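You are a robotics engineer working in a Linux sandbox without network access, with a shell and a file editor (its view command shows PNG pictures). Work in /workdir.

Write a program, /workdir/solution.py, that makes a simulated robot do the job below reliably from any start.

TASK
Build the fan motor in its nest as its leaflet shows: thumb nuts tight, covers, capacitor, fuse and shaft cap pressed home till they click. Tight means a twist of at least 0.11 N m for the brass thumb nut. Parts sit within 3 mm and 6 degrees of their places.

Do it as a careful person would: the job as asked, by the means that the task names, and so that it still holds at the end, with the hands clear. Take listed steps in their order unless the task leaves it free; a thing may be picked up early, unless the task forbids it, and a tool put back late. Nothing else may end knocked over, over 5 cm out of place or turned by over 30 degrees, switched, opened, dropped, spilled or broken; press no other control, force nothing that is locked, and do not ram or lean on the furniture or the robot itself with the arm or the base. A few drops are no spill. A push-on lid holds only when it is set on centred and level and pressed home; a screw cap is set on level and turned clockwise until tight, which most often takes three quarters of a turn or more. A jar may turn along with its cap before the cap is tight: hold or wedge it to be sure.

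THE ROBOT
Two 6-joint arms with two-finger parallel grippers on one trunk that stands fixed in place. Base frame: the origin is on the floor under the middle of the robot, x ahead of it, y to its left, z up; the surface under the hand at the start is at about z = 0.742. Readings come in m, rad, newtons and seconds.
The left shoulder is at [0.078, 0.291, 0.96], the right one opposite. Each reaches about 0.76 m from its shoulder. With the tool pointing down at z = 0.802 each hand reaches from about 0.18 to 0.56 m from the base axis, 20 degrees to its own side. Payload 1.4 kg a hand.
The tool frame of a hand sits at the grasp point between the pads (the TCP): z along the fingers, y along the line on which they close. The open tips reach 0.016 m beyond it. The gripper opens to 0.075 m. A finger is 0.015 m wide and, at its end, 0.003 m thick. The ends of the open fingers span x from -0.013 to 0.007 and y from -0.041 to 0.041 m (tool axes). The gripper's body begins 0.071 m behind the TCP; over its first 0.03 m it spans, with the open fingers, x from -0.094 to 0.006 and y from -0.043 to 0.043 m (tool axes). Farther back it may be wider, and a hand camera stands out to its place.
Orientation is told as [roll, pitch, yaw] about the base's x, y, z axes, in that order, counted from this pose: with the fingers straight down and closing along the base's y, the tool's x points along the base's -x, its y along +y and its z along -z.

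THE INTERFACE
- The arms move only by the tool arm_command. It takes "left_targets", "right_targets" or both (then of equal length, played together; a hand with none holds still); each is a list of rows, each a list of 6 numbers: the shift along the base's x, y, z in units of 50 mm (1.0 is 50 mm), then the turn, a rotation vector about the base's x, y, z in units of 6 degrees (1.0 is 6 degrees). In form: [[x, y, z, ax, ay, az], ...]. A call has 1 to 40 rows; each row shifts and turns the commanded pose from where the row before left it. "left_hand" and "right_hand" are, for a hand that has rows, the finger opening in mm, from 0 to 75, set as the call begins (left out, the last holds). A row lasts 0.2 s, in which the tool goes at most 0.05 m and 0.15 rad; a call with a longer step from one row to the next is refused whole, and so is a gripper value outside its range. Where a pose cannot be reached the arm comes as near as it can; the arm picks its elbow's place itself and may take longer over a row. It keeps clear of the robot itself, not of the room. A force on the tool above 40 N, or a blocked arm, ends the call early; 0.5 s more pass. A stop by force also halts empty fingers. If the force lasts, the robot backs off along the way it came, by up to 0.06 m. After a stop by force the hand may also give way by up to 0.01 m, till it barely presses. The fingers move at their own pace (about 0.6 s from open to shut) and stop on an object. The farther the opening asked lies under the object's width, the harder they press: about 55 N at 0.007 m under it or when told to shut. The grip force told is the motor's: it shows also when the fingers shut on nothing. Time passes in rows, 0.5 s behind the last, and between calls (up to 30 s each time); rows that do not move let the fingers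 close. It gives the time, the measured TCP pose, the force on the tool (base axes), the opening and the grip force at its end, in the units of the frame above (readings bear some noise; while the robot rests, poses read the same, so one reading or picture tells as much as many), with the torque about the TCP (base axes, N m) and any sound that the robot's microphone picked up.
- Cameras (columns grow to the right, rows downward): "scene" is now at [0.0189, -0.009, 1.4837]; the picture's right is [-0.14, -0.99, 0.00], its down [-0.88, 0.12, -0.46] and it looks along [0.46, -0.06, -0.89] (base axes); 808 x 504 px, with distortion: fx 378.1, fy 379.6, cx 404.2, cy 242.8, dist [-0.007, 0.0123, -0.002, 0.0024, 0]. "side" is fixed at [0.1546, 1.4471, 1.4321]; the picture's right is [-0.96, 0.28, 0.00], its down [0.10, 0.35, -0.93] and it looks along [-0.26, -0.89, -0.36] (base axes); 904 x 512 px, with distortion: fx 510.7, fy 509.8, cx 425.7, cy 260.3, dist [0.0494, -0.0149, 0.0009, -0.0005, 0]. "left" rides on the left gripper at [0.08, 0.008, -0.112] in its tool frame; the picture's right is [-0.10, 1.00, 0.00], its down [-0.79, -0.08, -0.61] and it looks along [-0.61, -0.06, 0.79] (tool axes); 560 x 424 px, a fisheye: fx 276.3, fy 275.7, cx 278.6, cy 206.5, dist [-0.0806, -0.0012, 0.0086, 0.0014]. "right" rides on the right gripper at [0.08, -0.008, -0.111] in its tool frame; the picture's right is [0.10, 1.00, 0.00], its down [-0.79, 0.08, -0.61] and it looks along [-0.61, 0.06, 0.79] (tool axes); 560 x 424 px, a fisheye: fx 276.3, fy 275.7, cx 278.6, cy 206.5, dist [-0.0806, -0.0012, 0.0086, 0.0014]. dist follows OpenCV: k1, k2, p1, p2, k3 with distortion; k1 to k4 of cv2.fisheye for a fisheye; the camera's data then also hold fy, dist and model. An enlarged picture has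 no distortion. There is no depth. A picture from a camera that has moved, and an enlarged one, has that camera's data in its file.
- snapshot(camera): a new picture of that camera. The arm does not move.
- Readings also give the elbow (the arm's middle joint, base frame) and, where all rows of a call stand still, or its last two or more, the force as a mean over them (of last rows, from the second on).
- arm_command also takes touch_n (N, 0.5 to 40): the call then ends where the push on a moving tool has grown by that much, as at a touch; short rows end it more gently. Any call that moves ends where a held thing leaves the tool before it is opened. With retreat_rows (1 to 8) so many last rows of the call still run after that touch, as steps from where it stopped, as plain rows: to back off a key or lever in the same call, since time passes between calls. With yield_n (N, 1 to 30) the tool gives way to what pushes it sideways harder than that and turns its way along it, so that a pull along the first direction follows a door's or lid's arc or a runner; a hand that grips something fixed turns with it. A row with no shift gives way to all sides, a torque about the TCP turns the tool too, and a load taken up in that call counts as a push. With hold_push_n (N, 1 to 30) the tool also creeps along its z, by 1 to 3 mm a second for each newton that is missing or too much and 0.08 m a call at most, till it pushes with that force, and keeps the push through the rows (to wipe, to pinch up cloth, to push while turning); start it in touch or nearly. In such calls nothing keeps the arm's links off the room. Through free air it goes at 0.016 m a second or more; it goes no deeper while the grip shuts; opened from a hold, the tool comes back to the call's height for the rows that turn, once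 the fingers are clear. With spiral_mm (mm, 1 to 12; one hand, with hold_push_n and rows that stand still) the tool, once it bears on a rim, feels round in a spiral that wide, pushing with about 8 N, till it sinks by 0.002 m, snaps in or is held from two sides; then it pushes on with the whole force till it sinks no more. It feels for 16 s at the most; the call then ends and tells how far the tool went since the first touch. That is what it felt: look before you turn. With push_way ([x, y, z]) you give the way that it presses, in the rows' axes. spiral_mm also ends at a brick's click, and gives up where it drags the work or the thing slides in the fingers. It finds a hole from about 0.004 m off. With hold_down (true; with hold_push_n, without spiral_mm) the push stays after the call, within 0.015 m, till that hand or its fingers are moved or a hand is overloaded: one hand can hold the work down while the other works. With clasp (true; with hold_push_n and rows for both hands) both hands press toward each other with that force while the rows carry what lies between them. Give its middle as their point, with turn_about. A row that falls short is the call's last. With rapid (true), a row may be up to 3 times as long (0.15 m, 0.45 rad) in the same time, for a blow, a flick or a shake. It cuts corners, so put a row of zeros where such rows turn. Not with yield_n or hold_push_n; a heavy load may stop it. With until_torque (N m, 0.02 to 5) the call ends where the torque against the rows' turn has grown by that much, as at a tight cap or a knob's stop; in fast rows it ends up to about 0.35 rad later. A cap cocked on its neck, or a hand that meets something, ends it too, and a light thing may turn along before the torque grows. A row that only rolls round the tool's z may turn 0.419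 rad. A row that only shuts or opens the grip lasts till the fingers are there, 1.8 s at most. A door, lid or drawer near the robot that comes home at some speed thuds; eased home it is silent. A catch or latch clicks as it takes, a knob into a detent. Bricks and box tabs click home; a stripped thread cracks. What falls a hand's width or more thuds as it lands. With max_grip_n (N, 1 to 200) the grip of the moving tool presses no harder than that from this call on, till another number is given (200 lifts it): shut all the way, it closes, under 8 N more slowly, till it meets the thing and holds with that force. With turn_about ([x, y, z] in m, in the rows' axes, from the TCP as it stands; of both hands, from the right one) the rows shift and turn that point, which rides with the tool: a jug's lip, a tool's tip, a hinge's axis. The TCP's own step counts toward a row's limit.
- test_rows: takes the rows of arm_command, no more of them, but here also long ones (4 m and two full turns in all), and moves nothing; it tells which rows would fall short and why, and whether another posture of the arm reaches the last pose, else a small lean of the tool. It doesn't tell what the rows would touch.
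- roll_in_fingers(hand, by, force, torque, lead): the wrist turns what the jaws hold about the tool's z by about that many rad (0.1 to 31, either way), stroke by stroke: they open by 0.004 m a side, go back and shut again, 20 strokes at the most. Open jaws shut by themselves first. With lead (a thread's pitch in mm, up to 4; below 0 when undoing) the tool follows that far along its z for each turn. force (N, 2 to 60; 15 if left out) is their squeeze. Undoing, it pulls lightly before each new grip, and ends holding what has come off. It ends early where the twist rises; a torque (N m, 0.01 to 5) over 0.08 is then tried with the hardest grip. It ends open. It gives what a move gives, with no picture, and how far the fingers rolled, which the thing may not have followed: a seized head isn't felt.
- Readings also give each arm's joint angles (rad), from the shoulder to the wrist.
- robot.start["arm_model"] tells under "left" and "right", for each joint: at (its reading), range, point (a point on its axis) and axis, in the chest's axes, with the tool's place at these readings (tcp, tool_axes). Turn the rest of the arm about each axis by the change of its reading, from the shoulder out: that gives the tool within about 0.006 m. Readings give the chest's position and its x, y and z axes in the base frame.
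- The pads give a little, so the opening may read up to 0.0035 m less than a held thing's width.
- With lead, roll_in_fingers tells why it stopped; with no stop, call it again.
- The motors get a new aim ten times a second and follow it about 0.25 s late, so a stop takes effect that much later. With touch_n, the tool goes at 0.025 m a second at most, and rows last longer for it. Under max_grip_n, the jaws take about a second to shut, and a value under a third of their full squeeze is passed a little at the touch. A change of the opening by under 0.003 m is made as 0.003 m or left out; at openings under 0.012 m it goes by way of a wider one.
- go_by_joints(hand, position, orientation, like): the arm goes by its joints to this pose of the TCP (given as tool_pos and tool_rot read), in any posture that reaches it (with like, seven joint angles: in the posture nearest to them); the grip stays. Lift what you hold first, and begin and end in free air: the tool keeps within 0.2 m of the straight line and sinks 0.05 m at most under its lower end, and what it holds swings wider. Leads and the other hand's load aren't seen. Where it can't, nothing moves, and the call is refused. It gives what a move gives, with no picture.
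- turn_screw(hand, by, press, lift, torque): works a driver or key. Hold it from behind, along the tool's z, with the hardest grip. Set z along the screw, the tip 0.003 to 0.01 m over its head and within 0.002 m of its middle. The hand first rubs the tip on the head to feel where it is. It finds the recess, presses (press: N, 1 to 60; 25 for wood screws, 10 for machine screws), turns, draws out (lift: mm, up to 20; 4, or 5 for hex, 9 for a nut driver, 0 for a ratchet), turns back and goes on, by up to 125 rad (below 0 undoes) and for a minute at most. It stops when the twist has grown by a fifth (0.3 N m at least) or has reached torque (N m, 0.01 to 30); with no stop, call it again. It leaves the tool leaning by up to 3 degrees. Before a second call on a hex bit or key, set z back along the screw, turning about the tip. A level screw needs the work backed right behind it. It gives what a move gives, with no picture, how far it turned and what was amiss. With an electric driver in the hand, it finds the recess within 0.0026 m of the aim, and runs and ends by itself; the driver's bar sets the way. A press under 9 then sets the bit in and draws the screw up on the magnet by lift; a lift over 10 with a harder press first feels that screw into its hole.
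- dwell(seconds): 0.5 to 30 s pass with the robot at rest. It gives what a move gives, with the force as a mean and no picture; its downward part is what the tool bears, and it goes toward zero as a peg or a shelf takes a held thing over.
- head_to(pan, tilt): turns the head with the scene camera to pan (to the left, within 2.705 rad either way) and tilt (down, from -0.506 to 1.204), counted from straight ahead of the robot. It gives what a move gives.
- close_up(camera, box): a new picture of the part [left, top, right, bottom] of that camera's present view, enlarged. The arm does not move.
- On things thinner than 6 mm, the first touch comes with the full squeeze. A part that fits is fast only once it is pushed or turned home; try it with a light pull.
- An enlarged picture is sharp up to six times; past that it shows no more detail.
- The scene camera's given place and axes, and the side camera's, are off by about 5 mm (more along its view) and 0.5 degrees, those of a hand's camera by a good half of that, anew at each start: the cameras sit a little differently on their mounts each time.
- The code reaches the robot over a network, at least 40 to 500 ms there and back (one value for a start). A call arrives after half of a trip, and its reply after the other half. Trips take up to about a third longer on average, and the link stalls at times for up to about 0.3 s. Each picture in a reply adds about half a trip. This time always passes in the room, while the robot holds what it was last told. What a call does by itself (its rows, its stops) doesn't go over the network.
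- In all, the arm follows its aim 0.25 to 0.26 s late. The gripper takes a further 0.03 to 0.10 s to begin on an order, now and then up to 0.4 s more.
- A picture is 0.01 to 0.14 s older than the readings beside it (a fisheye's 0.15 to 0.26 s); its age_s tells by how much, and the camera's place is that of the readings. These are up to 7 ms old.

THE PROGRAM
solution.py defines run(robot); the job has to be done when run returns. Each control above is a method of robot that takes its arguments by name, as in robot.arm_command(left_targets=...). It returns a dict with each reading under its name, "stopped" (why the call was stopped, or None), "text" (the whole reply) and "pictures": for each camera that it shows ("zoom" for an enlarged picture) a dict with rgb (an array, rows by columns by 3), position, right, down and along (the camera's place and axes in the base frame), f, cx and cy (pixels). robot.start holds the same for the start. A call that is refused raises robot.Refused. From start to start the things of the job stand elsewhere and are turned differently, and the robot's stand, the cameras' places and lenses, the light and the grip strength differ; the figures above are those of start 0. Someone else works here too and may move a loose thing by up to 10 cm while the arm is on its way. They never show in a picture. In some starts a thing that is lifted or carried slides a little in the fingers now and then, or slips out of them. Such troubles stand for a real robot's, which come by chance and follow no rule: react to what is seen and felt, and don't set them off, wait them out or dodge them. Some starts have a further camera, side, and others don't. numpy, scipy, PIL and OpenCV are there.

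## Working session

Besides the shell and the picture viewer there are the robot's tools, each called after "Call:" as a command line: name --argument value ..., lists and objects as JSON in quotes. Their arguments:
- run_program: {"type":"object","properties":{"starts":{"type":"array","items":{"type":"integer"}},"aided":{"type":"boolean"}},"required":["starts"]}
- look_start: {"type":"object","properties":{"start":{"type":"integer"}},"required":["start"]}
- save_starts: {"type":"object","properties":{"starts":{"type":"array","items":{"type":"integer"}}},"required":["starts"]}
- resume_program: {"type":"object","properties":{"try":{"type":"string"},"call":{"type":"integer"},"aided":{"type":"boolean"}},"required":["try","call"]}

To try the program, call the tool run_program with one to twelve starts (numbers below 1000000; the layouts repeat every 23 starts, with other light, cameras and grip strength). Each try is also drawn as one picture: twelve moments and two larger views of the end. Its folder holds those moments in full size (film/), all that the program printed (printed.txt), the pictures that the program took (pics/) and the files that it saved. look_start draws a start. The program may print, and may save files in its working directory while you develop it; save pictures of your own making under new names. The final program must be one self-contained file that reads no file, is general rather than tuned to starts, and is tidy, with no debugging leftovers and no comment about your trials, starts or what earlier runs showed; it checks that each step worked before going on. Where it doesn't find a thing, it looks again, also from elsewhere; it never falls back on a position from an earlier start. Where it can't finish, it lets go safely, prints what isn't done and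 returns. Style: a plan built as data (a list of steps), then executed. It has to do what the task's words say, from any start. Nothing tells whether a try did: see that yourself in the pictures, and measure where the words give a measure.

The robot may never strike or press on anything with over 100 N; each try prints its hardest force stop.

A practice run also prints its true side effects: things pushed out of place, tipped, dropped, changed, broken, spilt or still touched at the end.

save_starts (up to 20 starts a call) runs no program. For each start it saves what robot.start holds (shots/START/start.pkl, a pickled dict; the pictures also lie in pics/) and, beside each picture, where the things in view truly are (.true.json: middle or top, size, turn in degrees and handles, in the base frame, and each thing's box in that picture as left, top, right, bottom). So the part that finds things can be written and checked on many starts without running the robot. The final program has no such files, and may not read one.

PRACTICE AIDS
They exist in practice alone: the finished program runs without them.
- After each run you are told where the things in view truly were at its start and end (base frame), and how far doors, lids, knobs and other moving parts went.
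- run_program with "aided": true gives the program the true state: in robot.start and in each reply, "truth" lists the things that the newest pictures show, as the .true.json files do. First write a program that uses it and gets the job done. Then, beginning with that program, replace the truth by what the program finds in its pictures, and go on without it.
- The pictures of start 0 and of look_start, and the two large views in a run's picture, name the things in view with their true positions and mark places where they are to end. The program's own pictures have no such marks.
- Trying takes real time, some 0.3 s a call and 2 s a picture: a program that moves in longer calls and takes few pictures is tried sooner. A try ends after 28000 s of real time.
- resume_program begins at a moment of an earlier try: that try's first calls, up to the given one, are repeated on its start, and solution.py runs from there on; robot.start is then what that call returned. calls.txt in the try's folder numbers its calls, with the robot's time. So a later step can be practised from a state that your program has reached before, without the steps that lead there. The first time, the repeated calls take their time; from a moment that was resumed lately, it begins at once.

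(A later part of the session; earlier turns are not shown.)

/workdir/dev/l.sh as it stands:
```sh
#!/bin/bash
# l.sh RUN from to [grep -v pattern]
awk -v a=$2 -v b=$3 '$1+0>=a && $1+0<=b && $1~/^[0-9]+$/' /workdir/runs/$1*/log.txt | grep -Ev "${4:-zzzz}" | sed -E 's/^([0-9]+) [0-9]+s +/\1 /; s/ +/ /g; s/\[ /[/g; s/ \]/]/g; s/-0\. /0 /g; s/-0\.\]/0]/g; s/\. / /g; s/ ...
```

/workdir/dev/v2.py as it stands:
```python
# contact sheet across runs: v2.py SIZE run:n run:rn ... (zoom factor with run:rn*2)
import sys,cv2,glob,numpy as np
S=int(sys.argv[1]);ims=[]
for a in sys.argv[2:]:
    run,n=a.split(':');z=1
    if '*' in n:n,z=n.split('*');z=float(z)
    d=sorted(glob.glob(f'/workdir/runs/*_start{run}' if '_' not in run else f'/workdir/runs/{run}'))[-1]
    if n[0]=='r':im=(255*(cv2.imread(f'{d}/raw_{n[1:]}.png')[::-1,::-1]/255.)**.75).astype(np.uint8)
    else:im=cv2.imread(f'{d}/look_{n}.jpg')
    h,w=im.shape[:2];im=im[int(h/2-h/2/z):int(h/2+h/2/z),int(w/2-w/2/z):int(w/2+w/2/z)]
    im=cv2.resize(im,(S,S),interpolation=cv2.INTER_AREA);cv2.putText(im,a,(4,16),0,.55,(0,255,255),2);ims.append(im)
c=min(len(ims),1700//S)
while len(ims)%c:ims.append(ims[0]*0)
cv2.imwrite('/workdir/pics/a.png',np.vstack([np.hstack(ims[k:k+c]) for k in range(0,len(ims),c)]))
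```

```bash
cd /workdir && bash dev/l.sh 040_start158 589 612; bash dev/l.sh 040_start159 965 976; python dev/v2.py 400 040_start158:593 040_start158:601 040_start159:967 040_start159:975
```

```text
589 see rotor ok sup 0.92 n54 d [0.8 1.4 1.1] [-1 0.8 0] at [-0.3 0.1 15.4] tilt [-0.1 1.2] yaw 45.0
589 ==== STEP 17 set the spacer in
589 PLAN spacer left pitch 24>24 final True cost 2.9 open 30 goal at [0 0 70] tilt [0 0] yaw 0.0
590 r travel.park 30 tcp [106.5 -494.9 999.2] F [-0.3 0.9 -1.1] w14.3 g0 
592 l travel.settle 43 tcp [304.1 -70.3 797] F [-0.7 -0.2 0.5] w29.4 g0 
593 see spacer NO sup 0.33 n205 d [1.3 -2.5 1.5] [-0.1 -0.8 0.1] at [-42.8 -225 0] tilt [0 0] yaw 45.4
593 see spacer NO sup 0.38 n205 d [1.5 -2.7 1.3] [0.6 -2.9 -0.6] at [-42.8 -225 0] tilt [0 0] yaw 45.4
593 PRINT Trouble: the spacer is not where it was
594 l clear_hands.park 28 tcp [109.9 516 995.5] F [0.2 1.9 0.9] w29.4 g0 
598 SURVEY lost []
598 PLAN spacer left pitch 24>24 final True cost 2.9 open 30 goal at [0 0 70] tilt [0 0] yaw 0.0
600 l travel.settle 43 tcp [302.4 -69.9 795.9] F [-0.3 0.3 -0.3] w29.4 g0 
601 see spacer NO sup 0.33 n205 d [2 -1.7 1.7] [0 -0.8 0.1] at [-42.8 -225 0] tilt [0 0] yaw 45.4
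601 see spacer NO sup 0.38 n205 d [2.1 -1.9 1.5] [0.5 -2.7 -0.7] at [-42.8 -225 0] tilt [0 0] yaw 45.4
601 PRINT Trouble: the spacer is not where it was
602 l clear_hands.park 28 tcp [111.1 516.7 996.5] F [0.4 0.5 -0.1] w29.4 g0 
606 SURVEY lost ['spacer']
607 r travel.settle 36 tcp [285.8 -119.8 887] F [0 1.2 0.6] w14.3 g0 
608 PLAN spacer left pitch 24>24 final True cost 3.0 open 30 goal at [0 0 70] tilt [0 0] yaw 0.0
609 r travel.park 21 tcp [107.2 -500.1 999.2] F [0.6 -0.6 -0.2] w14.3 g0 
611 l travel.settle 44 tcp [297.7 -71.6 794.9] F [-0.4 -0.4 -0.8] w29.4 g0 
612 see spacer NO sup 0.32 n205 d [8.1 1.7 1.9] [-0.2 -0.8 0.2] at [-44.7 -231 -0.3] tilt [0 -0.2] yaw 45.4
612 see spacer NO sup 0.40 n205 d [8.1 1.8 1.9] [2.1 -3.9 0.2] at [-44.7 -231 -0.3] tilt [0 -0.2] yaw 45.4
612 PRINT Trouble: the spacer is not where it was
965 see nut ok sup 0.90 n170 d [0.6 -0.4 -8] [0.6 0.2 0] at [30.8 -31.5 86.8] tilt [0.5 -0.3] yaw 45.1
965 ==== STEP 27 set the bush in
965 PLAN bush left pitch 20>20 final True cost 3.0 open 30 goal at [0 0 86.8] tilt [0 0] yaw 0.0
966 l travel.settle 28 tcp [446.8 -73.2 807.3] F [0.6 -0.8 0] w29.7 g0 
967 see bush NO sup 0.27 n202 d [-2 4 2.7] [0 -0.8 0] at [145.2 -229.8 0] tilt [0 0] yaw 45.1
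967 see bush NO sup 0.34 n189 d [1.3 2 -1.7] [3.3 -3 -1.6] at [145.2 -229.8 0] tilt [0 0] yaw 45.1
967 PRINT Trouble: the bush is not where it was
968 l clear_hands.park 30 tcp [108.1 508.3 992.5] F [-0.4 -1.7 -2] w29.7 g0 
972 SURVEY lost []
972 PLAN bush left pitch 20>20 final True cost 3.0 open 30 goal at [0 0 86.8] tilt [0 0] yaw 0.0
974 l travel.settle 45 tcp [444.1 -73.2 803.6] F [1.8 -1 0.6] w29.7 g0 
975 see bush NO sup 0.30 n200 d [-2.8 3.3 5] [-0.2 -0.9 0] at [145.2 -229.7 0] tilt [0 0] yaw 45.1
975 see bush NO sup 0.33 n190 d [1.8 0.1 -1] [3.2 -3.2 -0.8] at [145.2 -229.7 0] tilt [0 0] yaw 45.1
975 PRINT Trouble: the bush is not where it was
976 l clear_hands.park 30 tcp [106.5 506.9 993.6] F [-0.1 -1.2 -1.1] w29.7 g0 
```

View /workdir/pics/a.png

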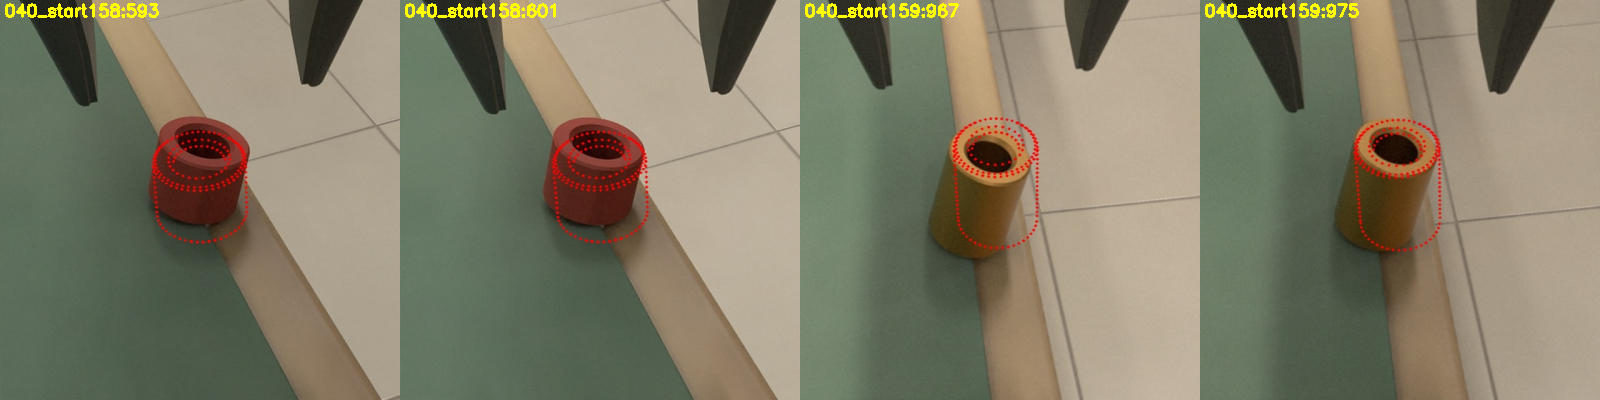

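```bash
cd /workdir; bash dev/l.sh 040_start143 252 269 "see nest"; bash dev/l.sh 040_start152 312 335 "see nest"; python dev/v2.py 330 040_start143:262 040_start143:265 040_start143:269 040_start152:327 040_start152:335
```

```text
252 see spacer ok sup 0.71 n228 d [0.8 0.2 0] [0.1 -0.1 0] at [7.7 84 36.7] tilt [0.3 -0.2] yaw 90.5
252 PLAN spacer right pitch 9>8 final True cost 1.2 open 22 goal at [0 0 35.5] tilt [0 0] yaw 120.0
253 r travel.settle 28 at [-0.2 -2.3 49.2] tilt [-0.1 0.3] yaw 120.0 F [-0.9 0.3 -0.7] w14.6 g55 
255 see spacer ok sup 0.81 n215 d [0 -0.1 0] [-0.2 0.1 0] at [-0.2 -2.9 50.4] tilt [-0.3 0.5] yaw 120.1
255 see black cover ok sup 0.70 n611 d [-0.4 0 0.8] [0 0.2 0] at [-0.2 -0.3 13.5] tilt [0.2 0.1] yaw 105.0
256 r enter.glide 3 at [0.2 -1.7 44.7] tilt [0.1 0.2] yaw 120.0 F [0 0.3 -0.2] w14.6 g55 
257 r home_in.nudge 2 at [0.5 -2.5 43.4] tilt [0.1 0.4] yaw 120.0 F [-0.4 0.4 1] w14.6 g55 
258 r home_in.nudge 2 at [0.3 1.1 44.1] tilt [0.1 -0.4] yaw 120.1 F [2.1 -0.7 -0.9] w14.6 g55 
259 r home_in.nudge 2 at [-0.5 -1 45.5] tilt [0.4 -0.2] yaw 120.2 F [0.6 0.4 -0.1] w14.6 g54 
260 r enter.glide 4 at [-1.1 -1.6 36] tilt [0.2 0.3] yaw 119.9 F [-0.1 -0.6 3.1] w14.6 g55 
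261 r enter.rub 15 at [-1.1 -1.3 36.2] tilt [0.2 0] yaw 120.1 F [0.1 -0.1 0.3] w14.6 g54 
263 see spacer ok sup 0.75 n108 d [0.7 0.6 -0.9] [-0.1 0 0] at [-0.4 -0.9 36.1] tilt [0.1 0] yaw 120.0
263 see black cover ok sup 0.75 n514 d [-0.2 -0.1 0.3] [-0.1 0 0] at [-0.1 -0.4 13.6] tilt [0.1 0.2] yaw 105.0
264 r do.let_go 2 tcp [391.8 -283.6 799.1] F [-0.6 0.5 -0.2] w14.6 g55 
265 r let_go.grip 2 tcp [391.9 -283.8 799.1] F [0 1 -0.7] w21.6 g0 
266 r withdraw.glide 8 tcp [392.3 -284.6 824.2] F [-0.1 0.4 -1.3] w21.6 g0 
267 r inspect.settle 16 tcp [391.5 -283.6 823.7] F [0.1 -0.6 -0.6] w21.6 g0 
269 see spacer ok sup 0.81 n207 d [-1.1 0.1 1.2] [0 0.2 0] at [-0.4 -0.7 36] tilt [0 0.2] yaw 120.0
269 ==== STEP 14 gather the parts behind the nest
269 ==== STEP 15 set the stator in
269 PLAN stator right pitch 24>24 final True cost 3.3 open 75 goal at [0 0 38] tilt [0 0] yaw 0.0
312 l home_in.nudge 2 tcp [399.8 289.5 765.7] F [0.9 -0.6 -1.5] w29.6 g0 
313 l home_in.nudge 2 tcp [397.3 288.9 764.2] F [-0.5 -0.2 0.8] w29.6 g0 
314 l take.grip 2 tcp [396.8 289.6 764.3] F [0.3 -1.1 1.8] w14.8 g54 
315 l take.settle 20 at [-218 -186.1 35.5] tilt [0.2 0.5] yaw 89.5 F [-0.6 0.2 0.4] w14.8 g54 
316 see spacer ok sup 0.72 n239 d [-0.2 0 -1.3] [-0.2 0.2 0] at [-218 -186.6 34.3] tilt [0 0.7] yaw 89.5
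316 PLAN spacer left pitch 24>24 final True cost 0.5 open 22 goal at [0 0 35.5] tilt [0 0] yaw 60.0
317 l travel.settle 32 at [0.5 -4 47.5] tilt [0.4 0.2] yaw 59.9 F [1.5 -0.2 -0.3] w14.8 g54 
319 see spacer ok sup 0.81 n217 d [0 0 -0.1] [0.1 0.1 0] at [2.2 -2.5 48.3] tilt [0.4 0] yaw 59.9
319 see black cover ok sup 0.69 n674 d [0.3 0 0.6] [0 0 0] at [-0.2 0.1 13.2] tilt [0.2 0.1] yaw 105.0
320 l line_up.settle 16 at [-0.5 -0.6 47.9] tilt [0.1 0.1] yaw 60.0 F [-1.7 1.3 0.4] w14.8 g54 
322 see spacer ok sup 0.78 n217 d [0.1 -0.1 -0.1] [0 0 0] at [-0.7 -0.1 48.5] tilt [0.1 0.1] yaw 60.1
322 see black cover ok sup 0.66 n690 d [0 0 0.4] [0 0 0] at [-0.2 0.2 13.3] tilt [0.2 0.1] yaw 105.0
323 l home_in.nudge 2 at [0.2 3.1 47.4] tilt [-0.2 -0.5] yaw 60.1 F [-0.6 0 -0.6] w14.8 g54 
324 l home_in.nudge 2 at [1.3 0.9 47] tilt [-0.4 -0.1] yaw 59.9 F [-0.1 0.2 -0.8] w14.8 g54 
325 l home_in.nudge 2 at [-1.2 -3 41.7] tilt [0.3 0.9] yaw 59.9 F [-4.4 2.4 -0.6] w14.8 g54 
326 l enter.glide 3 at [-1.3 0.2 35.3] tilt [0.1 0.2] yaw 60.2 F [-2.3 0.7 0.2] w14.8 g54 
327 l enter.rub 15 at [-1 -0.7 35.6] tilt [0.2 0.4] yaw 60.0 F [2 -1.4 0.2] w14.8 g54 
329 see spacer ok sup 0.75 n190 d [-0.4 0.3 0.3] [0.1 0.1 0] at [-0.7 -0.7 36.6] tilt [0.3 0.5] yaw 60.0
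329 see black cover ok sup 0.80 n580 d [-0.1 0.1 0.4] [0 0 0] at [-0.2 0.2 13.4] tilt [0.2 0.1] yaw 105.0
330 l do.let_go 2 tcp [587.5 74.8 808.6] F [-3.3 0.4 0.2] w14.8 g54 
331 l let_go.grip 2 tcp [587.6 74.9 808.6] F [-0.6 1.6 -1] w22.0 g0 
332 l withdraw.glide 8 tcp [588.6 73.8 835] F [0.6 0.7 -0.9] w22.0 g0 
333 l inspect.settle 16 tcp [590.5 73.1 838.3] F [2.2 -1.1 0] w22.0 g0 
335 see spacer ok sup 0.87 n243 d [0.9 -0.1 2.5] [-4.9 -11.6 0] at [0 1.2 38.9] tilt [-4.8 -11.4] yaw 59.8
335 PRINT Trouble: the spacer does not sit right[ WARN:0@0.012] global loadsave.cpp:275 findDecoder imread_('/workdir/runs/040_start143/look_265.jpg'): can't open/read file: check file path/integrity
Traceback (most recent call last):
  File "/workdir/dev/v2.py", line 10, in <module>
    h,w=im.shape[:2];im=im[int(h/2-h/2/z):int(h/2+h/2/z),int(w/2-w/2/z):int(w/2+w/2/z)]
        ^^^^^^^^
AttributeError: 'NoneType' object has no attribute 'shape'
```

```bash
cd /workdir && cat dev/v2.py; bash dev/l.sh 040_start143 296 322 "see nest" | cut -c1-130; python dev/v2.py 330 040_start143:263 040_start143:269 040_start143:304 040_start143:311 040_start152:329 040_start152:335 040_start152:340 040_start152:357; ls runs/040_start143/look_3[01]* | tr '\n' ' ' | sed 's/runs.040_start143.look_//g';  ls runs/040_start152/look_3[345]* | tr '\n' ' ' | sed 's/runs.040_start152.look_//g'
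```

```text
# contact sheet across runs: v2.py SIZE run:n run:rn ... (zoom factor with run:rn*2)
import sys,cv2,glob,numpy as np
S=int(sys.argv[1]);ims=[]
for a in sys.argv[2:]:
    run,n=a.split(':');z=1
    if '*' in n:n,z=n.split('*');z=float(z)
    d=sorted(glob.glob(f'/workdir/runs/*_start{run}' if '_' not in run else f'/workdir/runs/{run}'))[-1]
    if n[0]=='r':im=(255*(cv2.imread(f'{d}/raw_{n[1:]}.png')[::-1,::-1]/255.)**.75).astype(np.uint8)
    else:im=cv2.imread(f'{d}/look_{n}.jpg')
    h,w=im.shape[:2];im=im[int(h/2-h/2/z):int(h/2+h/2/z),int(w/2-w/2/z):int(w/2+w/2/z)]
    im=cv2.resize(im,(S,S),interpolation=cv2.INTER_AREA);cv2.putText(im,a,(4,16),0,.55,(0,255,255),2);ims.append(im)
c=min(len(ims),1700//S)
while len(ims)%c:ims.append(ims[0]*0)
cv2.imwrite('/workdir/pics/a.png',np.vstack([np.hstack(ims[k:k+c]) for k in range(0,len(ims),c)]))
296 r take.glide 5 tcp [472 -404.5 827.4] F [0.4 0.1 0.4] w22.4 g0 
297 r take.grip 2 tcp [471.6 -404.3 826.4] F [0.7 0.1 2.5] w7.3 g55 
298 r take.settle 20 at [123.4 82.8 37.4] tilt [-0.3 -0.2] yaw 90.5 F [0.9 -0.6 -3.3] w7.3 g55 
299 see rotor ok sup 0.40 n176 d [-7.9 1.5 -2.5] [0.4 -2.4 0.2] at [121.6 77.9 34.8] tilt [0 -2.6] yaw 90.7
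299 PLAN rotor right pitch 12>10 final True cost 0.0 open 14 goal at [0 0 14.3] tilt [0 0] yaw 105.0
300 r travel.settle 27 at [-0.4 -2.4 90.1] tilt [0 0.3] yaw 104.7 F [-0.7 -0.3 -2.5] w7.3 g55 
302 see rotor ok sup 0.41 n165 d [1.9 0.2 0.1] [0.1 0.5 -0.1] at [-0.3 -0.1 91.4] tilt [0 0.7] yaw 104.6
302 see spacer ok sup 0.66 n58 d [0.1 0 -0.1] [0 0.1 0] at [-0.4 -0.7 35.5] tilt [0 0.3] yaw 120.0
303 r enter.glide 11 at [1.3 5 80.7] tilt [-0.3 -1.7] yaw 105.5 F [-2 -1.2 15.9] w7.3 g55 
304 r enter.glide 11 at [0.6 5 79.9] tilt [-0.1 -2.8] yaw 105.3 F [-3.8 -1 21.4] w7.3 g55 
305 r enter.rub 15 at [1 5.4 80.1] tilt [-0.2 -3.2] yaw 105.5 F [-3.2 -1 17.3] w7.3 g54 
307 see rotor ok sup 0.40 n142 d [0.4 0 -0.3] [0 -0.1 0] at [2.2 5.7 81.3] tilt [-0.3 -3.5] yaw 105.4
307 see spacer NO sup 0.34 n50 d [0 -0.5 0.8] [0 0 0] at [-0.4 -0.7 35.5] tilt [0 0.3] yaw 120.0
308 r rise.glide 8 at [1.7 6.7 80.7] tilt [-0.1 -4.8] yaw 105.5 F [-3.3 0.7 17.4] w7.3 g55 
309 r enter.glide 8 at [1 6.1 81.4] tilt [-0.1 -2.4] yaw 105.3 F [-3.1 -1.1 10.6] w7.3 g55 
310 r enter.glide 11 at [0.9 6.6 80.4] tilt [-0.1 -3.4] yaw 105.4 F [-4.8 -2.4 21.5] w7.3 g55 
311 r enter.rub 15 at [1.1 7 80.7] tilt [-0.2 -3.6] yaw 105.3 F [-3.2 -1.3 16.9] w7.3 g55 
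313 see rotor ok sup 0.43 n142 d [-0.6 0.1 0.4] [0.2 -0.8 0.1] at [1.7 6.5 81.5] tilt [-0.1 -4.6] yaw 105.3
313 see spacer NO sup 0.26 n50 d [0 -0.6 1] [0 0 0] at [-0.4 -0.7 35.5] tilt [0 0.3] yaw 120.0
314 r rise.glide 8 at [1.3 6.9 81.2] tilt [0 -5.7] yaw 105.4 F [-4 -2.3 17.6] w7.3 g55 
315 r enter.glide 8 at [0.7 6.6 82.1] tilt [-0.1 -2.5] yaw 105.3 F [-3.4 -0.9 10.8] w7.3 g55 
316 r enter.glide 11 at [0.9 6.5 81] tilt [-0.1 -3.5] yaw 105.3 F [-4.2 -2.3 20.9] w7.3 g55 
317 r enter.rub 15 at [1.1 6.7 81.3] tilt [-0.2 -3.7] yaw 105.3 F [-4.4 -1.3 17.3] w7.3 g55 
319 see rotor ok sup 0.44 n142 d [-0.1 0.1 0] [0.2 -0.3 0] at [1.3 7.1 81.9] tilt [-0.1 -4.3] yaw 105.3
319 see spacer NO sup 0.22 n49 d [-0.1 -0.4 0.3] [0 0 0] at [-0.4 -0.7 35.5] tilt [0 0.2] yaw 120.0
320 r rise.glide 8 at [0.7 7.5 81.5] tilt [0.1 -5.5] yaw 105.4 F [-2.7 -0.4 17.1] w7.3 g55 
321 r enter.glide 8 at [0.1 7.3 82.3] tilt [0 -3.1] yaw 105.3 F [-3.5 -0.5 11.2] w7.3 g55 
322 r enter.glide 11 at [-0.1 7.4 81.7] tilt [0 -3.8] yaw 105.3 F [-3.5 -1.6 20.9] w7.3 g55 
301.jpg 302.jpg 306.jpg 307.jpg 312.jpg 313.jpg 318.jpg 319.jpg 334.jpg 335.jpg 34.jpg 343.jpg 357.jpg [ WARN:0@0.016] global loadsave.cpp:275 findDecoder imread_('/workdir/runs/040_start143/look_304.jpg'): can't open/read file: check file path/integrity
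Traceback (most recent call last):
  File "/workdir/dev/v2.py", line 10, in <module>
    h,w=im.shape[:2];im=im[int(h/2-h/2/z):int(h/2+h/2/z),int(w/2-w/2/z):int(w/2+w/2/z)]
        ^^^^^^^^
AttributeError: 'NoneType' object has no attribute 'shape'
```

```bash
cd /workdir && python dev/v2.py 400 040_start143:299 040_start143:302 040_start143:307 040_start143:319 040_start152:329 040_start152:335 040_start152:343 040_start152:357
```

```text
(no output)
```

View /workdir/pics/a.png

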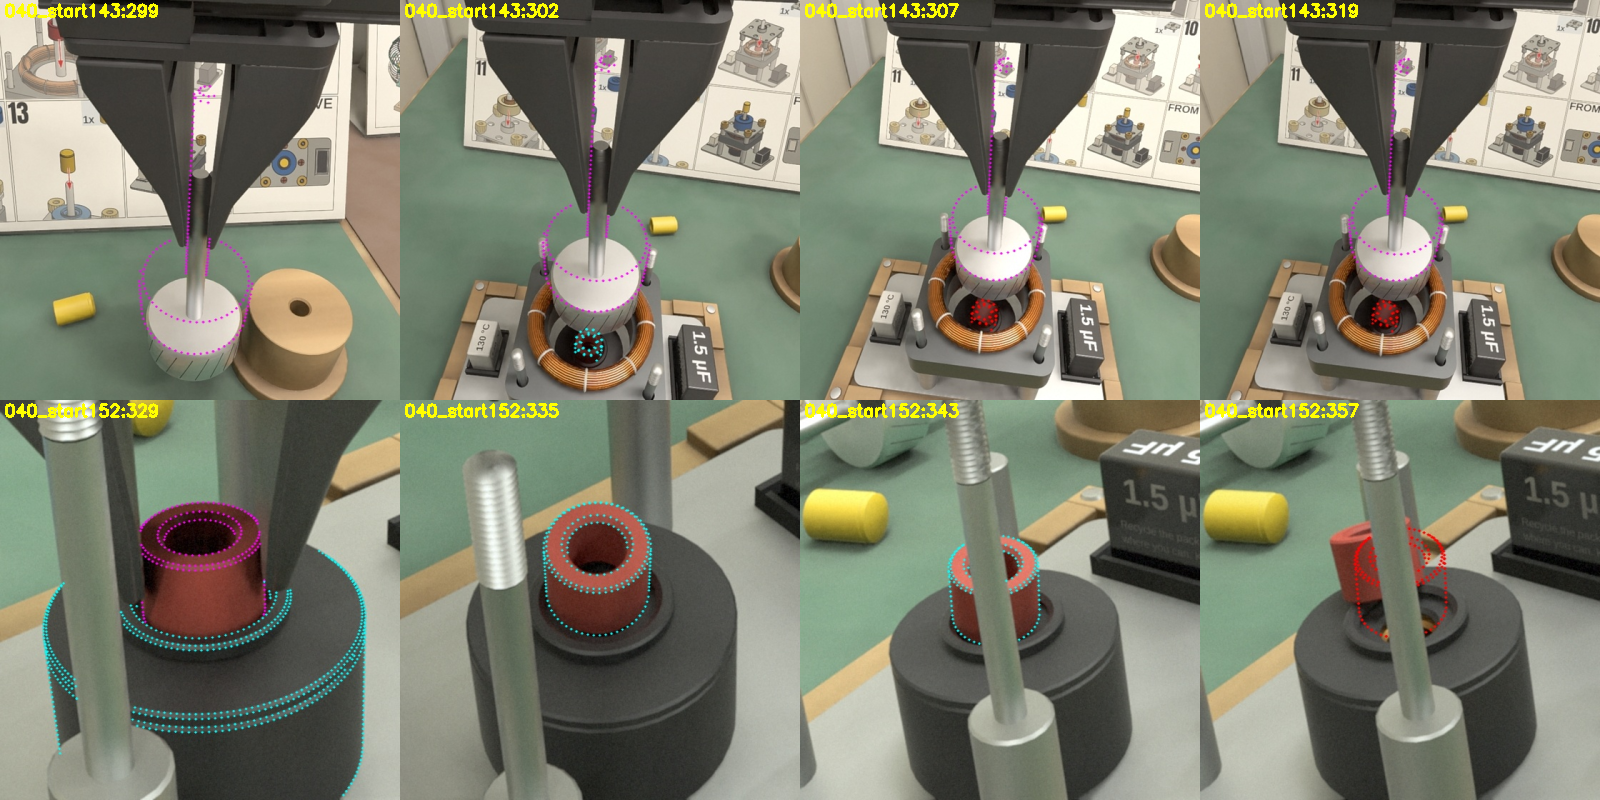

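```bash
cd /workdir; cp solution.py /tmp/solution_040.py; printf 'def run(robot):\n    pass\n' > solution.py
```

```text
(no output)
```

Call:
resume_program --try "040_start146" --call 1

```text
start 146: the program ran to its end; ended at 3 s after 0 calls; force stops 0; side effects: none; picture: runs/041_start146/film.png
truly, at the start (base frame, m): stator middle [0.544, 0.117, 0.763], turned -114.0 degrees; rotor middle [0.611, -0.262, 0.809], turned -133.0 degrees; front motor shield middle [0.472, -0.286, 0.756], turned -108.0 degrees; bronze bush middle [0.483, 0.028, 0.752], turned 119.0 degrees; felt ring middle [0.35, 0.1, 0.75], turned 65.0 degrees; red spacer middle [0.652, 0.048, 0.748], turned 165.0 degrees; bronze bush middle [0.453, -0.067, 0.752], turned 0.0 degrees; felt ring middle [0.381, -0.299, 0.75], turned 59.0 degrees; red spacer middle [0.438, 0.09, 0.748], turned 52.0 degrees; brass thumb nut middle [0.362, -0.195, 0.749], turned 79.0 degrees; brass thumb nut middle [0.442, 0.027, 0.749], turned 154.0 degrees; brass thumb nut middle [0.565, -0.341, 0.749], turned 22.0 degrees; brass thumb nut middle [0.354, -0.096, 0.749], turned -120.0 degrees; black bearing cover middle [0.404, -0.043, 0.754], turned 84.0 degrees; blue bearing cover middle [0.427, -0.137, 0.754], turned -158.0 degrees; black capacitor middle [0.644, -0.174, 0.751], turned 63.0 degrees
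truly, at the end (base frame, m): stator middle [0.544, 0.117, 0.763], turned -114.0 degrees; rotor middle [0.611, -0.262, 0.809], turned -133.0 degrees; front motor shield middle [0.472, -0.286, 0.756], turned -108.0 degrees; bronze bush middle [0.483, 0.028, 0.752], turned 119.0 degrees; felt ring middle [0.35, 0.1, 0.75], turned 65.0 degrees; red spacer middle [0.652, 0.048, 0.748], turned 165.0 degrees; bronze bush middle [0.453, -0.067, 0.752], turned 0.0 degrees; felt ring middle [0.381, -0.299, 0.75], turned 59.0 degrees; red spacer middle [0.438, 0.09, 0.748], turned 52.0 degrees; brass thumb nut middle [0.362, -0.195, 0.749], turned 79.0 degrees; brass thumb nut middle [0.442, 0.027, 0.749], turned 154.0 degrees; brass thumb nut middle [0.565, -0.341, 0.749], turned 22.0 degrees; brass thumb nut middle [0.354, -0.096, 0.749], turned -120.0 degrees; black bearing cover middle [0.404, -0.043, 0.754], turned 84.0 degrees; blue bearing cover middle [0.427, -0.137, 0.754], turned -158.0 degrees; black capacitor middle [0.644, -0.174, 0.751], turned 63.0 degrees
```

```bash
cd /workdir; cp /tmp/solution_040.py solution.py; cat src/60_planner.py
```

```text
# ---------------------------------------------------------------- choosing grasps

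SNUG = 0.7 * MM
AMPLE = np.array([0, 0, 0, 8 * MM])
ROOMS = (8, AMPLE), (24, AMPLE), (24, AMPLE / 3)


@dataclass
class Grasps:
    """Tool poses in a thing's frame. Those of one family hold it alike, by its symmetry."""
    tools: np.ndarray
    family: np.ndarray
    width: np.ndarray
    cost: np.ndarray
    rough: bool = False     # whether the hand may be rolled, and come nearer to its limits
    taken: bool = False     # whether the thing is in the fingers already


@functools.lru_cache(None)
def grasps_of(kind):
    rows = []
    for step, lean, (rank, hold) in itertools.product(range(24), range(-33, 34), enumerate(kind.holds)):
        if kind.jaws[0] != kind.jaws[1] and step % 6:
            continue
        turn = spin(1, -lean * 4 * DEG) @ DOWN
        tips = (FINGERTIPS - PAD) @ turn.T
        beyond = max(0, (tips[:, 0] * np.sign(lean)).max() - kind.bulk.half[step // 6 % 2] + 2.5 * MM)
        place = np.array([-np.sign(lean) * beyond, 0, hold * MM - tips[:, 2].min()]) - turn @ PAD
        family = (step % (24 // kind.turns if kind.turns else 1) * 67 + lean + 33) * len(kind.holds) + rank
        rows.append((pose(turn=spin(2, step * 15 * DEG)) @ pose(place, turn), family,
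                     kind.jaws[1 - step // 6 % 2] * MM, 0.4 * rank))
    if kind.lies:
        lying = kind.resting(np.zeros(3), 0, LYING)
        for k, (yaw, lean) in enumerate(itertools.product((90, 270), range(-42, 55, 8))):
            tool, width = reaching_down(kind, lying, yaw, lean, 0)
            rows.append((tool, family + 1 + k, width, 0.5))
    return Grasps(*(np.array(column) for column in zip(*rows)))


def reaching_down(kind, T, yaw, lean, roll):
    """A tool pose in a resting thing's frame that has its bulk between the fingertips, and the width there."""
    turn = spin(2, yaw * DEG) @ spin(1, -lean * DEG) @ DOWN @ spin(2, roll * DEG)
    width = np.ptp(carry(T, kind.bulk.corners) @ turn[:, 1])
    middle = carry(T, kind.bulk.middle)
    floor = middle[2] + 7 * MM if kind is KINDS["rotor"] else TABLE_Z + 2.5 * MM
    rise = floor - ((FINGERTIPS - PAD) @ turn[2]).min() + abs(turn[2, 1]) * (width / 2 + 5 * MM) - middle[2]
    slope = unit(UP - turn[:, 1] * turn[2, 1])
    return inverse(T) @ pose(middle + slope * rise / slope[2] - turn @ PAD, turn), width


@functools.lru_cache(None)
def rough_grasps(kind, attitude):
    """Grasps from any side, also askew, that are good enough to shift a small thing."""
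    T, rows = kind.resting(np.zeros(3), 0, attitude), []
    rolls = (0, 8, -8, 16, -16, 25, -25, 35, -35, 46, -46, 58, -58)
    for yaw, lean, roll, short in (*itertools.product(range(0, 360, 15), range(-42, 63, 4), rolls, [0]),
                                   *itertools.product(range(0, 360, 6), range(46, 67, 2), rolls, [4])):
        tool, width = reaching_down(kind, T, yaw, lean, roll)
        askew = abs(np.sin(2 * yaw * DEG)) * (attitude == LYING)
        rows.append((tool @ pose(-UP * short * MM), len(rows), width, 12 * abs((T @ tool)[2, 1]) + 2 * askew + 0.6 * short))
    return Grasps(*(np.array(column) for column in zip(*rows)), rough=True)


class Station:
    """A resting pose of a thing, and for one hand the cost of each grasp there.

    The costs are first those of reach and posture; room for the hand is checked only when asked.
    """

    def __init__(self, hand, kind, T, grasps, rise, spare, obstacles, cost=0.0):
        self.hand, self.kind, self.pose, self.grasps = hand, kind, T, grasps
        self.rise, self.spare, self.obstacles = rise, spare, obstacles
        tools = T @ grasps.tools
        rolls = grasps.rough or kind is KINDS["rotor"] and abs(T[2, 2]) < 0.7
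        flattest = 0.05 if grasps.rough or kind is KINDS["rotor"] else -0.15
        self.index = np.nonzero((tools[:, 2, 2] < flattest) & (tools[:, 2, 0] < 0.72 + 0.1 * grasps.rough)
                                & (np.abs(tools[:, 2, 1]) < 0.2 + rolls))[0]
        self.tools = tools[self.index]
        lean = np.arccos(np.clip(-self.tools[:, 2, :3] @ spin(1, 12 * DEG)[:, 2], -1, 1))
        lowest = (self.tools[:, 2, :3] @ np.vstack([s.corners for s in gripper(0.02)]).T).min(1) + self.tools[:, 2, 3]
        ends = np.array([self.tools, pose(UP * rise) @ self.tools])
        joints = hand.joints(ends)
        self.cost = ((cost + grasps.cost)[self.index] + (lean / (35 * DEG)) ** 2 + 0.1 * (joints[0, :, 4:] ** 2).sum(1)
                     + 2 * np.clip(1 - hand.slack(joints).min(0) / 0.35, 0, 1) ** 2)
        self.cost[~hand.reaches(ends, 0.03 if grasps.rough else 0.06).all(0) | (lowest < TABLE_Z)] = np.inf
        self.checked = np.zeros(len(self.index), bool)
        self.tally()

    def tally(self):
        self.best = np.full(self.grasps.family.max() + 1, np.inf)
        np.minimum.at(self.best, self.grasps.family[self.index], self.cost)

    def choice(self, family):
        return np.argmin(np.where(self.grasps.family[self.index] == family, self.cost, np.inf))

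    def opening(self, k):
        return min(0.075, self.grasps.width[self.index[k]] + self.spare)

    def check(self, k, least=SNUG):
        """Adds the cost of a tight spot to a grasp; tells whether that had been done before."""
        if self.checked[k]:
            return True
        own = carry(self.pose, self.kind.skin[:0 if self.grasps.taken else None])
        obstacles = np.r_[self.obstacles, np.c_[own, np.zeros(len(own))]]
        gap = 0.01
        for rise in (0, self.rise):
            if gap > least:
                gap = min(gap, clearance(gripper(self.opening(k)), moved(self.tools[k], way_out(self.tools[k]) * rise), obstacles, 0.006))
        self.cost[k] += np.inf if gap <= least else (3 * max(0, 1 - gap / 0.004) ** 2
                                                     + 3 * (1 - clearance(HAND_BODY, self.tools[k], obstacles, 0.015) / 0.015) ** 2)
        self.checked[k] = True
        self.tally()
        return False


@dataclass
class Carry:
    """One hand takes a thing by a grasp and sets it down, in the end with the tool at `tool`."""
    hand: Hand
    grasp: np.ndarray
    width: float
    opening: float
    goal: np.ndarray
    tool: np.ndarray
    final: bool
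    cost: float
    rough: bool = False


def cheapest_carry(starts, goals, stops=(), most=1):
    """The first carry of the cheapest way from a start to a goal, in up to `most` carries by way of stops.

    Starts, goals and stops are lists of places, each a list of one Station for each hand.
    """
    places = [*starts, *stops, *goals]
    is_stop = np.array([0] * len(starts) + [1] * len(stops) + [0] * len(goals), bool)
    table = np.array([np.concatenate([station.best for station in place]) for place in places])
    families = len(places[0][0].best)
    while True:
        reached = np.r_[np.zeros(len(starts)), np.full(len(places) - len(starts), np.inf)]
        trail, ends = [], []
        for _ in range(most):
            taken = reached[:, None] + table
            source = taken.argmin(0)
            set_down = taken.min(0) + table + 2.5
            trail.append((source, set_down.argmin(1)))
            ends.append(set_down.min(1)[-len(goals):])
            reached = np.where(is_stop, set_down.min(1), np.inf)
        count, goal = np.unravel_index(np.argmin(ends), np.shape(ends))
        cost = ends[count][goal]
        if not np.isfinite(cost):
            return None
        place, settled = len(places) - len(goals) + goal, True
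        for source, column in trail[count::-1]:
            hand, family = divmod(column[place], families)
            pair = []
            for index in (place, source[column[place]]):
                station = places[index][hand]
                pair.append((station, station.choice(family)))
                settled &= station.check(pair[-1][1])
                table[index, hand * families:(hand + 1) * families] = station.best
            place = index
        if settled:
            (to, j), (start, i) = pair
            return Carry(start.hand, start.grasps.tools[start.index[i]], start.grasps.width[start.index[i]],
                         start.opening(i), to.pose, to.tools[j], count == 0, cost)


def easiest(stations, least=SNUG):
    """The station and the number of the cheapest grasp for which there is room, or None."""
    while stations:
        best = min(stations, key=lambda station: station.best.min())
        if not np.isfinite(best.best.min()):
            break
        k = best.cost.argmin()
        if best.check(k, least):
            return best, k
    return None


def stations_at(bench, thing, obstacles, T, rise, spare, cost=0.0, rough=False):
    grasps = rough_grasps(thing.kind, thing.kind.attitude(T)) if rough else grasps_of(thing.kind)
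    return [Station(hand, thing.kind, T, grasps, rise, spare, obstacles, cost) for hand in bench.hands]


def starts_of(bench, thing, obstacles, rough=False):
    """The places for taking a thing from where it is, with the fingers wide open or less so."""
    kind, T = thing.kind, bench.pose(thing)
    if kind.reversible and T[2, 2] < 0:
        T = bench.belief.values[thing] = T @ pose(UP * kind.height, spin(0, np.pi))
    if abs(T[2, 2]) < 0.7:
        roll = np.arctan2(-T[2, 1], -T[2, 0])
        period = 2 * np.pi / (kind.turns or 360)
        T = bench.belief.values[thing] = T @ pose(turn=spin(2, roll - wrap(roll, period)))
    return [stations_at(bench, thing, obstacles, T, 0.035, spare, cost, rough) for spare, cost in ((14 * MM, 0), (8 * MM, 1))]


def ends_of(bench, thing, obstacles, goals):
    """The places for letting a thing go at its goals. Of one that was lying, the camera should see more than an end."""
    blind = 5 * thing.kind.lies * (np.abs(grasps_of(thing.kind).tools[:, 2, :3] @ SIGHT) > np.cos(20 * DEG))
    return [stations_at(bench, thing, obstacles, goal, rise, 7 * MM, cost + blind) for goal, rise, cost in goals]


def stops_of(bench, thing, obstacles, avoid=()):
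    """Yields sets of places for setting a thing down on the mat: a few with ample room first, then more and tighter ones."""
    for count, keep in ROOMS:
        kept = obstacles + keep
        if rests := resting_places(bench, thing, bench.pose(thing)[2, 2] < 0.7, avoid, count):
            yield [stations_at(bench, thing, kept, T, 0.035, 14 * MM) for T in rests]


def first(plans):
    return next(filter(None, plans), None)


def free_spots(bench, thing, count, avoid):
    """Roomy places on the mat, well apart and off some points, to set a thing down."""
    others = np.r_[bench.obstacles([thing])[::3, :3], np.reshape(avoid, (-1, 3)), np.reshape(bench.shunned, (-1, 3))]
    spots, room = bench.free[:, :3], bench.free[:, 3]
    room = np.minimum(room, cKDTree(others[:, :2]).query(spots[:, :2])[0])
    merit = np.minimum(room, 0.07) - 0.15 * np.abs(bench.reach(spots) - 0.38)
    away = np.linalg.norm(spots - bench.pose(bench.nest)[:3, 3], axis=1)
    merit[(room < thing.kind.radius * 0.8 + 0.015) | (away > 0.36)] = -np.inf
    chosen = []
    while len(chosen) < count and np.isfinite(merit.max()):
        chosen.append(spots[merit.argmax()])
        merit[np.linalg.norm(spots - chosen[-1], axis=1) < (0.07 if count <= 8 else 0.04)] = -np.inf
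    return chosen


def resting_places(bench, thing, lying, avoid=(), count=8):
    """Poses on the mat in which a thing can be set down; lying ones too if asked."""
    kind, places = thing.kind, []
    for spot in free_spots(bench, thing, count, avoid):
        if kind is not KINDS["rotor"]:
            yaws = np.arange(0, 2 * np.pi / kind.turns, 15 * DEG) if kind.turns > 1 else [heading(bench.pose(thing)[:3, 0])]
            places += [kind.resting(spot, yaw, STANDING) for yaw in yaws]
        if lying:
            places += [kind.resting(spot, yaw, LYING) for yaw in np.arange(0, 2 * np.pi, 20 * DEG)]
    return places


def plan_carry(bench, thing, goals):
    """How to begin bringing a thing to one of its goals: poses, each with the way down to it and a cost."""
    obstacles = bench.obstacles([thing])
    starts = starts_of(bench, thing, obstacles)
    ends = ends_of(bench, thing, obstacles, goals)
    if not (easiest(sum(starts, [])) and easiest(sum(ends, []))):
        return None
    direct = cheapest_carry(starts, ends)
    if direct and direct.cost < 6:
        return direct
    return first(cheapest_carry(starts, ends, stops, 4) for stops in stops_of(bench, thing, obstacles)) or direct


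def plan_aside(bench, thing, avoid=()):
    """How to bring a thing to a roomy place on the mat."""
    obstacles = bench.obstacles([thing])
    starts = starts_of(bench, thing, obstacles)
    return easiest(sum(starts, [])) and first(cheapest_carry(starts, stops) for stops in stops_of(bench, thing, obstacles, avoid))


def plan_rough(bench, thing, avoid, most):
    """How to bring a small thing to a roomy place on the mat by a grasp from any side."""
    obstacles, T = bench.obstacles([thing]), bench.pose(thing)
    found = thing.kind.radius < 0.03 and easiest(sum(starts_of(bench, thing, obstacles, True), []))
    if found and found[0].cost[found[1]] < most:
        start, i = found
        grasp, width = start.grasps.tools[start.index[i]], start.grasps.width[start.index[i]]
        middle, only = carry(T, thing.kind.middle), Grasps(grasp[None], np.zeros(1, int), np.full(1, width), np.zeros(1), True)
        for count, keep in ROOMS:
            kept = obstacles + keep
            rests = [motion(np.r_[(spot - middle)[:2], 0, UP * yaw], middle) @ start.pose
                     for spot in free_spots(bench, thing, 2 * count, avoid) for yaw in np.radians(np.arange(-120, 121, 10))]
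            if found := easiest([Station(start.hand, thing.kind, rest, only, 0.035, 8 * MM, kept, 30 * bench.reach(rest[:3, 3]))
                                 for rest in rests]):
                return Carry(start.hand, grasp, width, start.opening(i), found[0].pose, found[0].tools[0], True, start.cost[i], True)
    return None


def hindrances(bench, thing, places, movable):
    """Those of some things that keep the hand from a thing's places, and points where the hand wants to be."""
    hemmed, alone = (easiest(sum(places(bench.obstacles(but)), [])) for but in ([thing], [thing, *movable]))
    if not alone or hemmed and hemmed[0].cost[hemmed[1]] < alone[0].cost[alone[1]] + 3:
        return [], ()
    station, k = alone
    solids, tool = gripper(station.opening(k)), station.tools[k]
    return ([one for one in movable if any(clearance(solids, moved(tool, UP * rise), bench.cloud(one), 0.01) <= SNUG for rise in (0, station.rise))],
            np.vstack([carry(tool, solid.corners) for solid in solids]))


def grounded(thing, tool, held):
    """A tool pose, raised or lowered till the thing that it holds is on the table, or else the hand nearly."""
    hand = np.vstack([solid.corners for solid in gripper(thing.holder.width)])
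    return moved(tool, UP * (TABLE_Z - min(carry(tool @ held, thing.kind.corners)[:, 2].min(), carry(tool, hand)[:, 2].min() - MM / 2)))


def plan_held(bench, thing, goals=()):
    """Where a thing can go as it now sits in the fingers: to one of its goals, or else onto the mat."""
    hand, kind, obstacles = thing.holder, thing.kind, bench.obstacles()
    count = kind.turns or 24
    tools = np.array([pose(turn=spin(2, 2 * np.pi * k / count)) for k in range(count)]) @ inverse(bench.belief[thing])
    grasps = Grasps(tools, np.zeros(count, int), np.full(count, hand.width + MM), np.zeros(count), True, True)
    mat = ((rest, 0.035, 3.0 * (rest[2, 2] < 0.7)) for rest in resting_places(bench, thing, True))
    anyhow = ((grounded(thing, pose(spot, spin(2, heading(spot - hand.base)) @ spin(1, -pitch) @ DOWN), bench.belief[thing])
               @ bench.belief[thing], 0.035, 0) for spot in free_spots(bench, thing, 12, ()) for pitch in (0, 0.35, 0.7))
    for places, final in ((goals, True), (mat, False), (anyhow, False)):
        kept = obstacles + AMPLE * (not final)
        if found := easiest([Station(hand, kind, T, grasps, rise, 6 * MM, kept, cost) for T, rise, cost in places], -1.5 * MM):
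            station, k = found
            return Carry(hand, tools[0], grasps.width[0], station.opening(k), station.tools[k] @ bench.belief[thing],
                         station.tools[k], final, station.cost[k])
    raise Trouble(f"there is no place to put the {thing.name}")
```

```bash
cd /workdir && bash dev/l.sh 040_start152 72 130 "see nest|home_in|park" | cut -c1-125
```

```text
74 l enter.glide 4 at [-64.8 -0.2 14.4] tilt [0 -0.1] yaw -0.0 F [3.6 0 1.5] w21.2 g54 
75 l enter.rub 15 at [-67.2 -0.5 14.6] tilt [0.1 0.1] yaw -0.2 F [1.1 -1 0.4] w21.2 g54 
77 see fuse ok sup 0.55 n126 d [0 0.6 0.2] [0.3 0 0] at [-66.6 -0.4 14.8] tilt [0.5 0.1] yaw -0.3
77 see fuse ok sup 0.68 n151 d [0.2 -0.6 0] [-1.8 -0.3 0.5] at [-71.7 -0.1 16.5] tilt [24 0] yaw 1.6
78 l rise.glide 3 at [-70.4 4.8 34] tilt [23.8 -0.8] yaw 1.9 F [-1.4 0.8 -0.3] w21.2 g54 
79 l enter.glide 6 at [-66.6 1.9 25.8] tilt [0.4 -0.3] yaw 0.0 F [-3.2 -0.5 0.3] w21.2 g54 
81 l enter.glide 4 at [-67.3 2 18.2] tilt [-0.1 -0.5] yaw 0.1 F [-0.6 -0.2 -0.1] w21.2 g55 
82 l enter.rub 15 at [-67.5 0.7 16] tilt [0.5 -0.1] yaw 0.1 F [-0.3 0.7 1.2] w21.2 g54 
84 see fuse ok sup 0.66 n65 d [-0.2 -2.9 -3.6] [0.4 -0.4 0.1] at [-67 -0.3 12] tilt [1.1 -0.2] yaw 0.2
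85 l press.push 3 at [-68.5 -0.2 10.9] tilt [1.2 -0.1] yaw 0.1 F [0.7 -0.5 2.9] w21.2 g54 
86 l press.push 3 at [-69.5 0 9.5] tilt [1.5 0.1] yaw 0.0 F [0.2 0.1 6.6] w21.2 g54 
87 l press.push 3 at [-70.3 -0.8 7.7] tilt [1.7 0.3] yaw 0.0 F [1.3 -0.9 10.2] w21.2 g54 
88 l press.push 3 at [-70.7 -1.7 5.8] tilt [1.8 0.5] yaw 0.1 F [4 -1.4 14.6] w21.2 g54 
89 l press.push 3 at [-70.8 -2.4 4.1] tilt [2 0.9] yaw 0.1 F [-1 -0.5 17.9] w21.2 g54 
90 l press.push 3 at [-70.8 -4.7 1.6] tilt [2.1 1.4] yaw -0.0 F [2.6 -1.1 20.7] w21.2 g54 
91 l press.push 4 at [-66.3 0.5 13.1] tilt [-0.5 -0.1] yaw 0.1 F [3.7 1 0.4] w21.2 g54 
92 l do.let_go 2 tcp [592 155.1 777.7] F [1.5 -0.2 0.1] w21.2 g54 
93 l let_go.grip 2 tcp [590.9 155 775.9] F [2 0.3 -0.8] w28.0 g0 
94 l withdraw.glide 8 tcp [591.5 155.2 800.1] F [-0.4 -0.4 -0.9] w28.0 g0 
95 l inspect.settle 16 tcp [593.5 154.8 802.9] F [-0.1 0.4 0.6] w28.0 g0 
97 see fuse NO sup 0.50 n257 d [0 1.1 4.3] [-2.1 -0.1 0.9] at [-66 0 13] tilt [0 0] yaw 0.0
97 see fuse ok sup 0.62 n130 d [-0.4 -4.3 -2.1] [5.4 0 4.6] at [-63.3 -0.4 11] tilt [5.4 0.2] yaw 4.7
97 ==== STEP 4 press the fuse home
98 l thumb.settle 20 tcp [592.9 137.8 803.3] F [-1.7 -0.5 -1] w28.0 g0 
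99 l thumb.grip 2 tcp [594.5 136.8 807.4] F [1.4 -0.3 0.1] w0.0 g41 
101 l thumb.rub 20 tcp [586.4 139 784.4] F [-0.2 -0.1 -0.2] w0.0 g41 
102 l press.push 3 tcp [582.9 140.2 782.1] F [0.7 0.3 -0.3] w0.0 g41 
103 l press.push 3 tcp [578.3 142.4 776.3] F [2.5 -0.8 4.3] w0.0 g41 
104 l press.push 3 tcp [577.4 143.4 774.8] F [1.6 -0.7 7.8] w0.0 g41 
105 l press.push 3 tcp [576.2 144 773.6] F [0.4 -0.2 10.1] w0.0 g42 
106 l press.push 3 tcp [575.6 144.9 771.7] F [2.2 0 16] w0.0 g41 
107 l press.push 3 tcp [574.6 144.7 770.1] F [3.2 -0.7 19.1] w0.0 g41 
108 l press.push 3 tcp [573.1 144.9 768.1] F [0.7 -2.5 20.2] w0.0 g41 
109 l press.push 4 tcp [585.3 138 784.9] F [4.6 -0.9 -0.1] w0.0 g41 
110 l thumb.grip 2 tcp [588 137.7 789.4] F [-0.8 0.1 0.1] w28.0 g0 
111 l thumb.glide 8 tcp [591.2 137.5 814.4] F [-0.3 -0.1 -0.3] w28.0 g0 
112 l inspect.settle 16 tcp [592.2 137.2 815.8] F [1.8 0.4 0.1] w28.0 g0 
114 see fuse NO sup 0.37 n171 d [0.3 0 -6.5] [-1.1 -1.5 2.1] at [-66 0 13] tilt [0 0] yaw 0.0
114 see fuse NO sup 0.36 n191 d [2.7 3.4 -3.5] [-3.1 -4.1 5.6] at [-66 0 13] tilt [0 0] yaw 0.0
115 l travel.settle 31 tcp [558.4 193.3 821.4] F [-1.5 0.1 0.3] w28.0 g0 
117 see fuse NO sup 0.26 n146 d [-2.8 -0.3 -7.8] [0.2 -1.2 0.6] at [-66 0 13] tilt [0 0] yaw 0.0
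117 see fuse NO sup 0.39 n212 d [-7.7 10.8 -0.1] [-11.8 -5.8 4] at [-66 0 13] tilt [0 0] yaw 0.0
118 l travel.settle 31 tcp [494.2 116.7 823.3] F [0.7 -0.9 0.8] w28.0 g0 
120 see fuse NO sup 0.34 n135 d [0.6 0.8 -4.8] [0.5 5.7 2] at [-66 0 13] tilt [0 0] yaw 0.0
120 see fuse NO sup 0.26 n151 d [5 -10.2 6.3] [-3.6 -4.7 -4.9] at [-66 0 13] tilt [0 0] yaw 0.0
120 PRINT Trouble: the fuse is not in its seat
125 SURVEY lost []
125 PLAN fuse left pitch 52>-38 final False cost 24.2 open 30 goal at [-220.1 -13 7] tilt [56.4 9.8] yaw -114.9
127 l travel.settle 43 tcp [589.4 219.3 821.8] F [-1.3 0.2 -0.7] w31.2 g0 
128 see fuse ok sup 0.59 n155 d [4.2 -1.8 2.8] [0.7 -0.4 0.4] at [-107.9 2.3 24] tilt [-0.5 -0.1] yaw -179.3
128 marks 0.3>4.1 
129 l approach.settle 16 tcp [592.6 218.4 821.7] F [2.4 0.5 -0.4] w31.2 g0 
130 see fuse ok sup 0.57 n162 d [1 0 0.3] [0.1 -0.3 0.1] at [-107.8 2.4 24] tilt [-0.6 -0.1] yaw -179.2
130 marks 0.0>0.1 
130 OTHERWISE fuse at [-40.9 1.7 7.1] tilt [-57.2 2.4] yaw -167.1
130 PLAN fuse None
130 PLAN fuse None
130 PLAN fuse None
130 PLAN fuse None
130 PLAN fuse None
130 PRINT Trouble: no grasp brings the fuse to its place
```

```bash
cd /workdir && python dev/v2.py 330 040_start152:70 040_start152:77 040_start152:r77 040_start152:84 040_start152:97 040_start152:114 040_start152:117 040_start152:120 040_start152:128 040_start152:130 2>&1 | tail -1; ls runs/040_start152/look_[67]?.jpg
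```

```text
runs/040_start152/look_60.jpg
runs/040_start152/look_65.jpg
runs/040_start152/look_67.jpg
runs/040_start152/look_68.jpg
runs/040_start152/look_70.jpg
runs/040_start152/look_71.jpg
runs/040_start152/look_76.jpg
runs/040_start152/look_77.jpg
```

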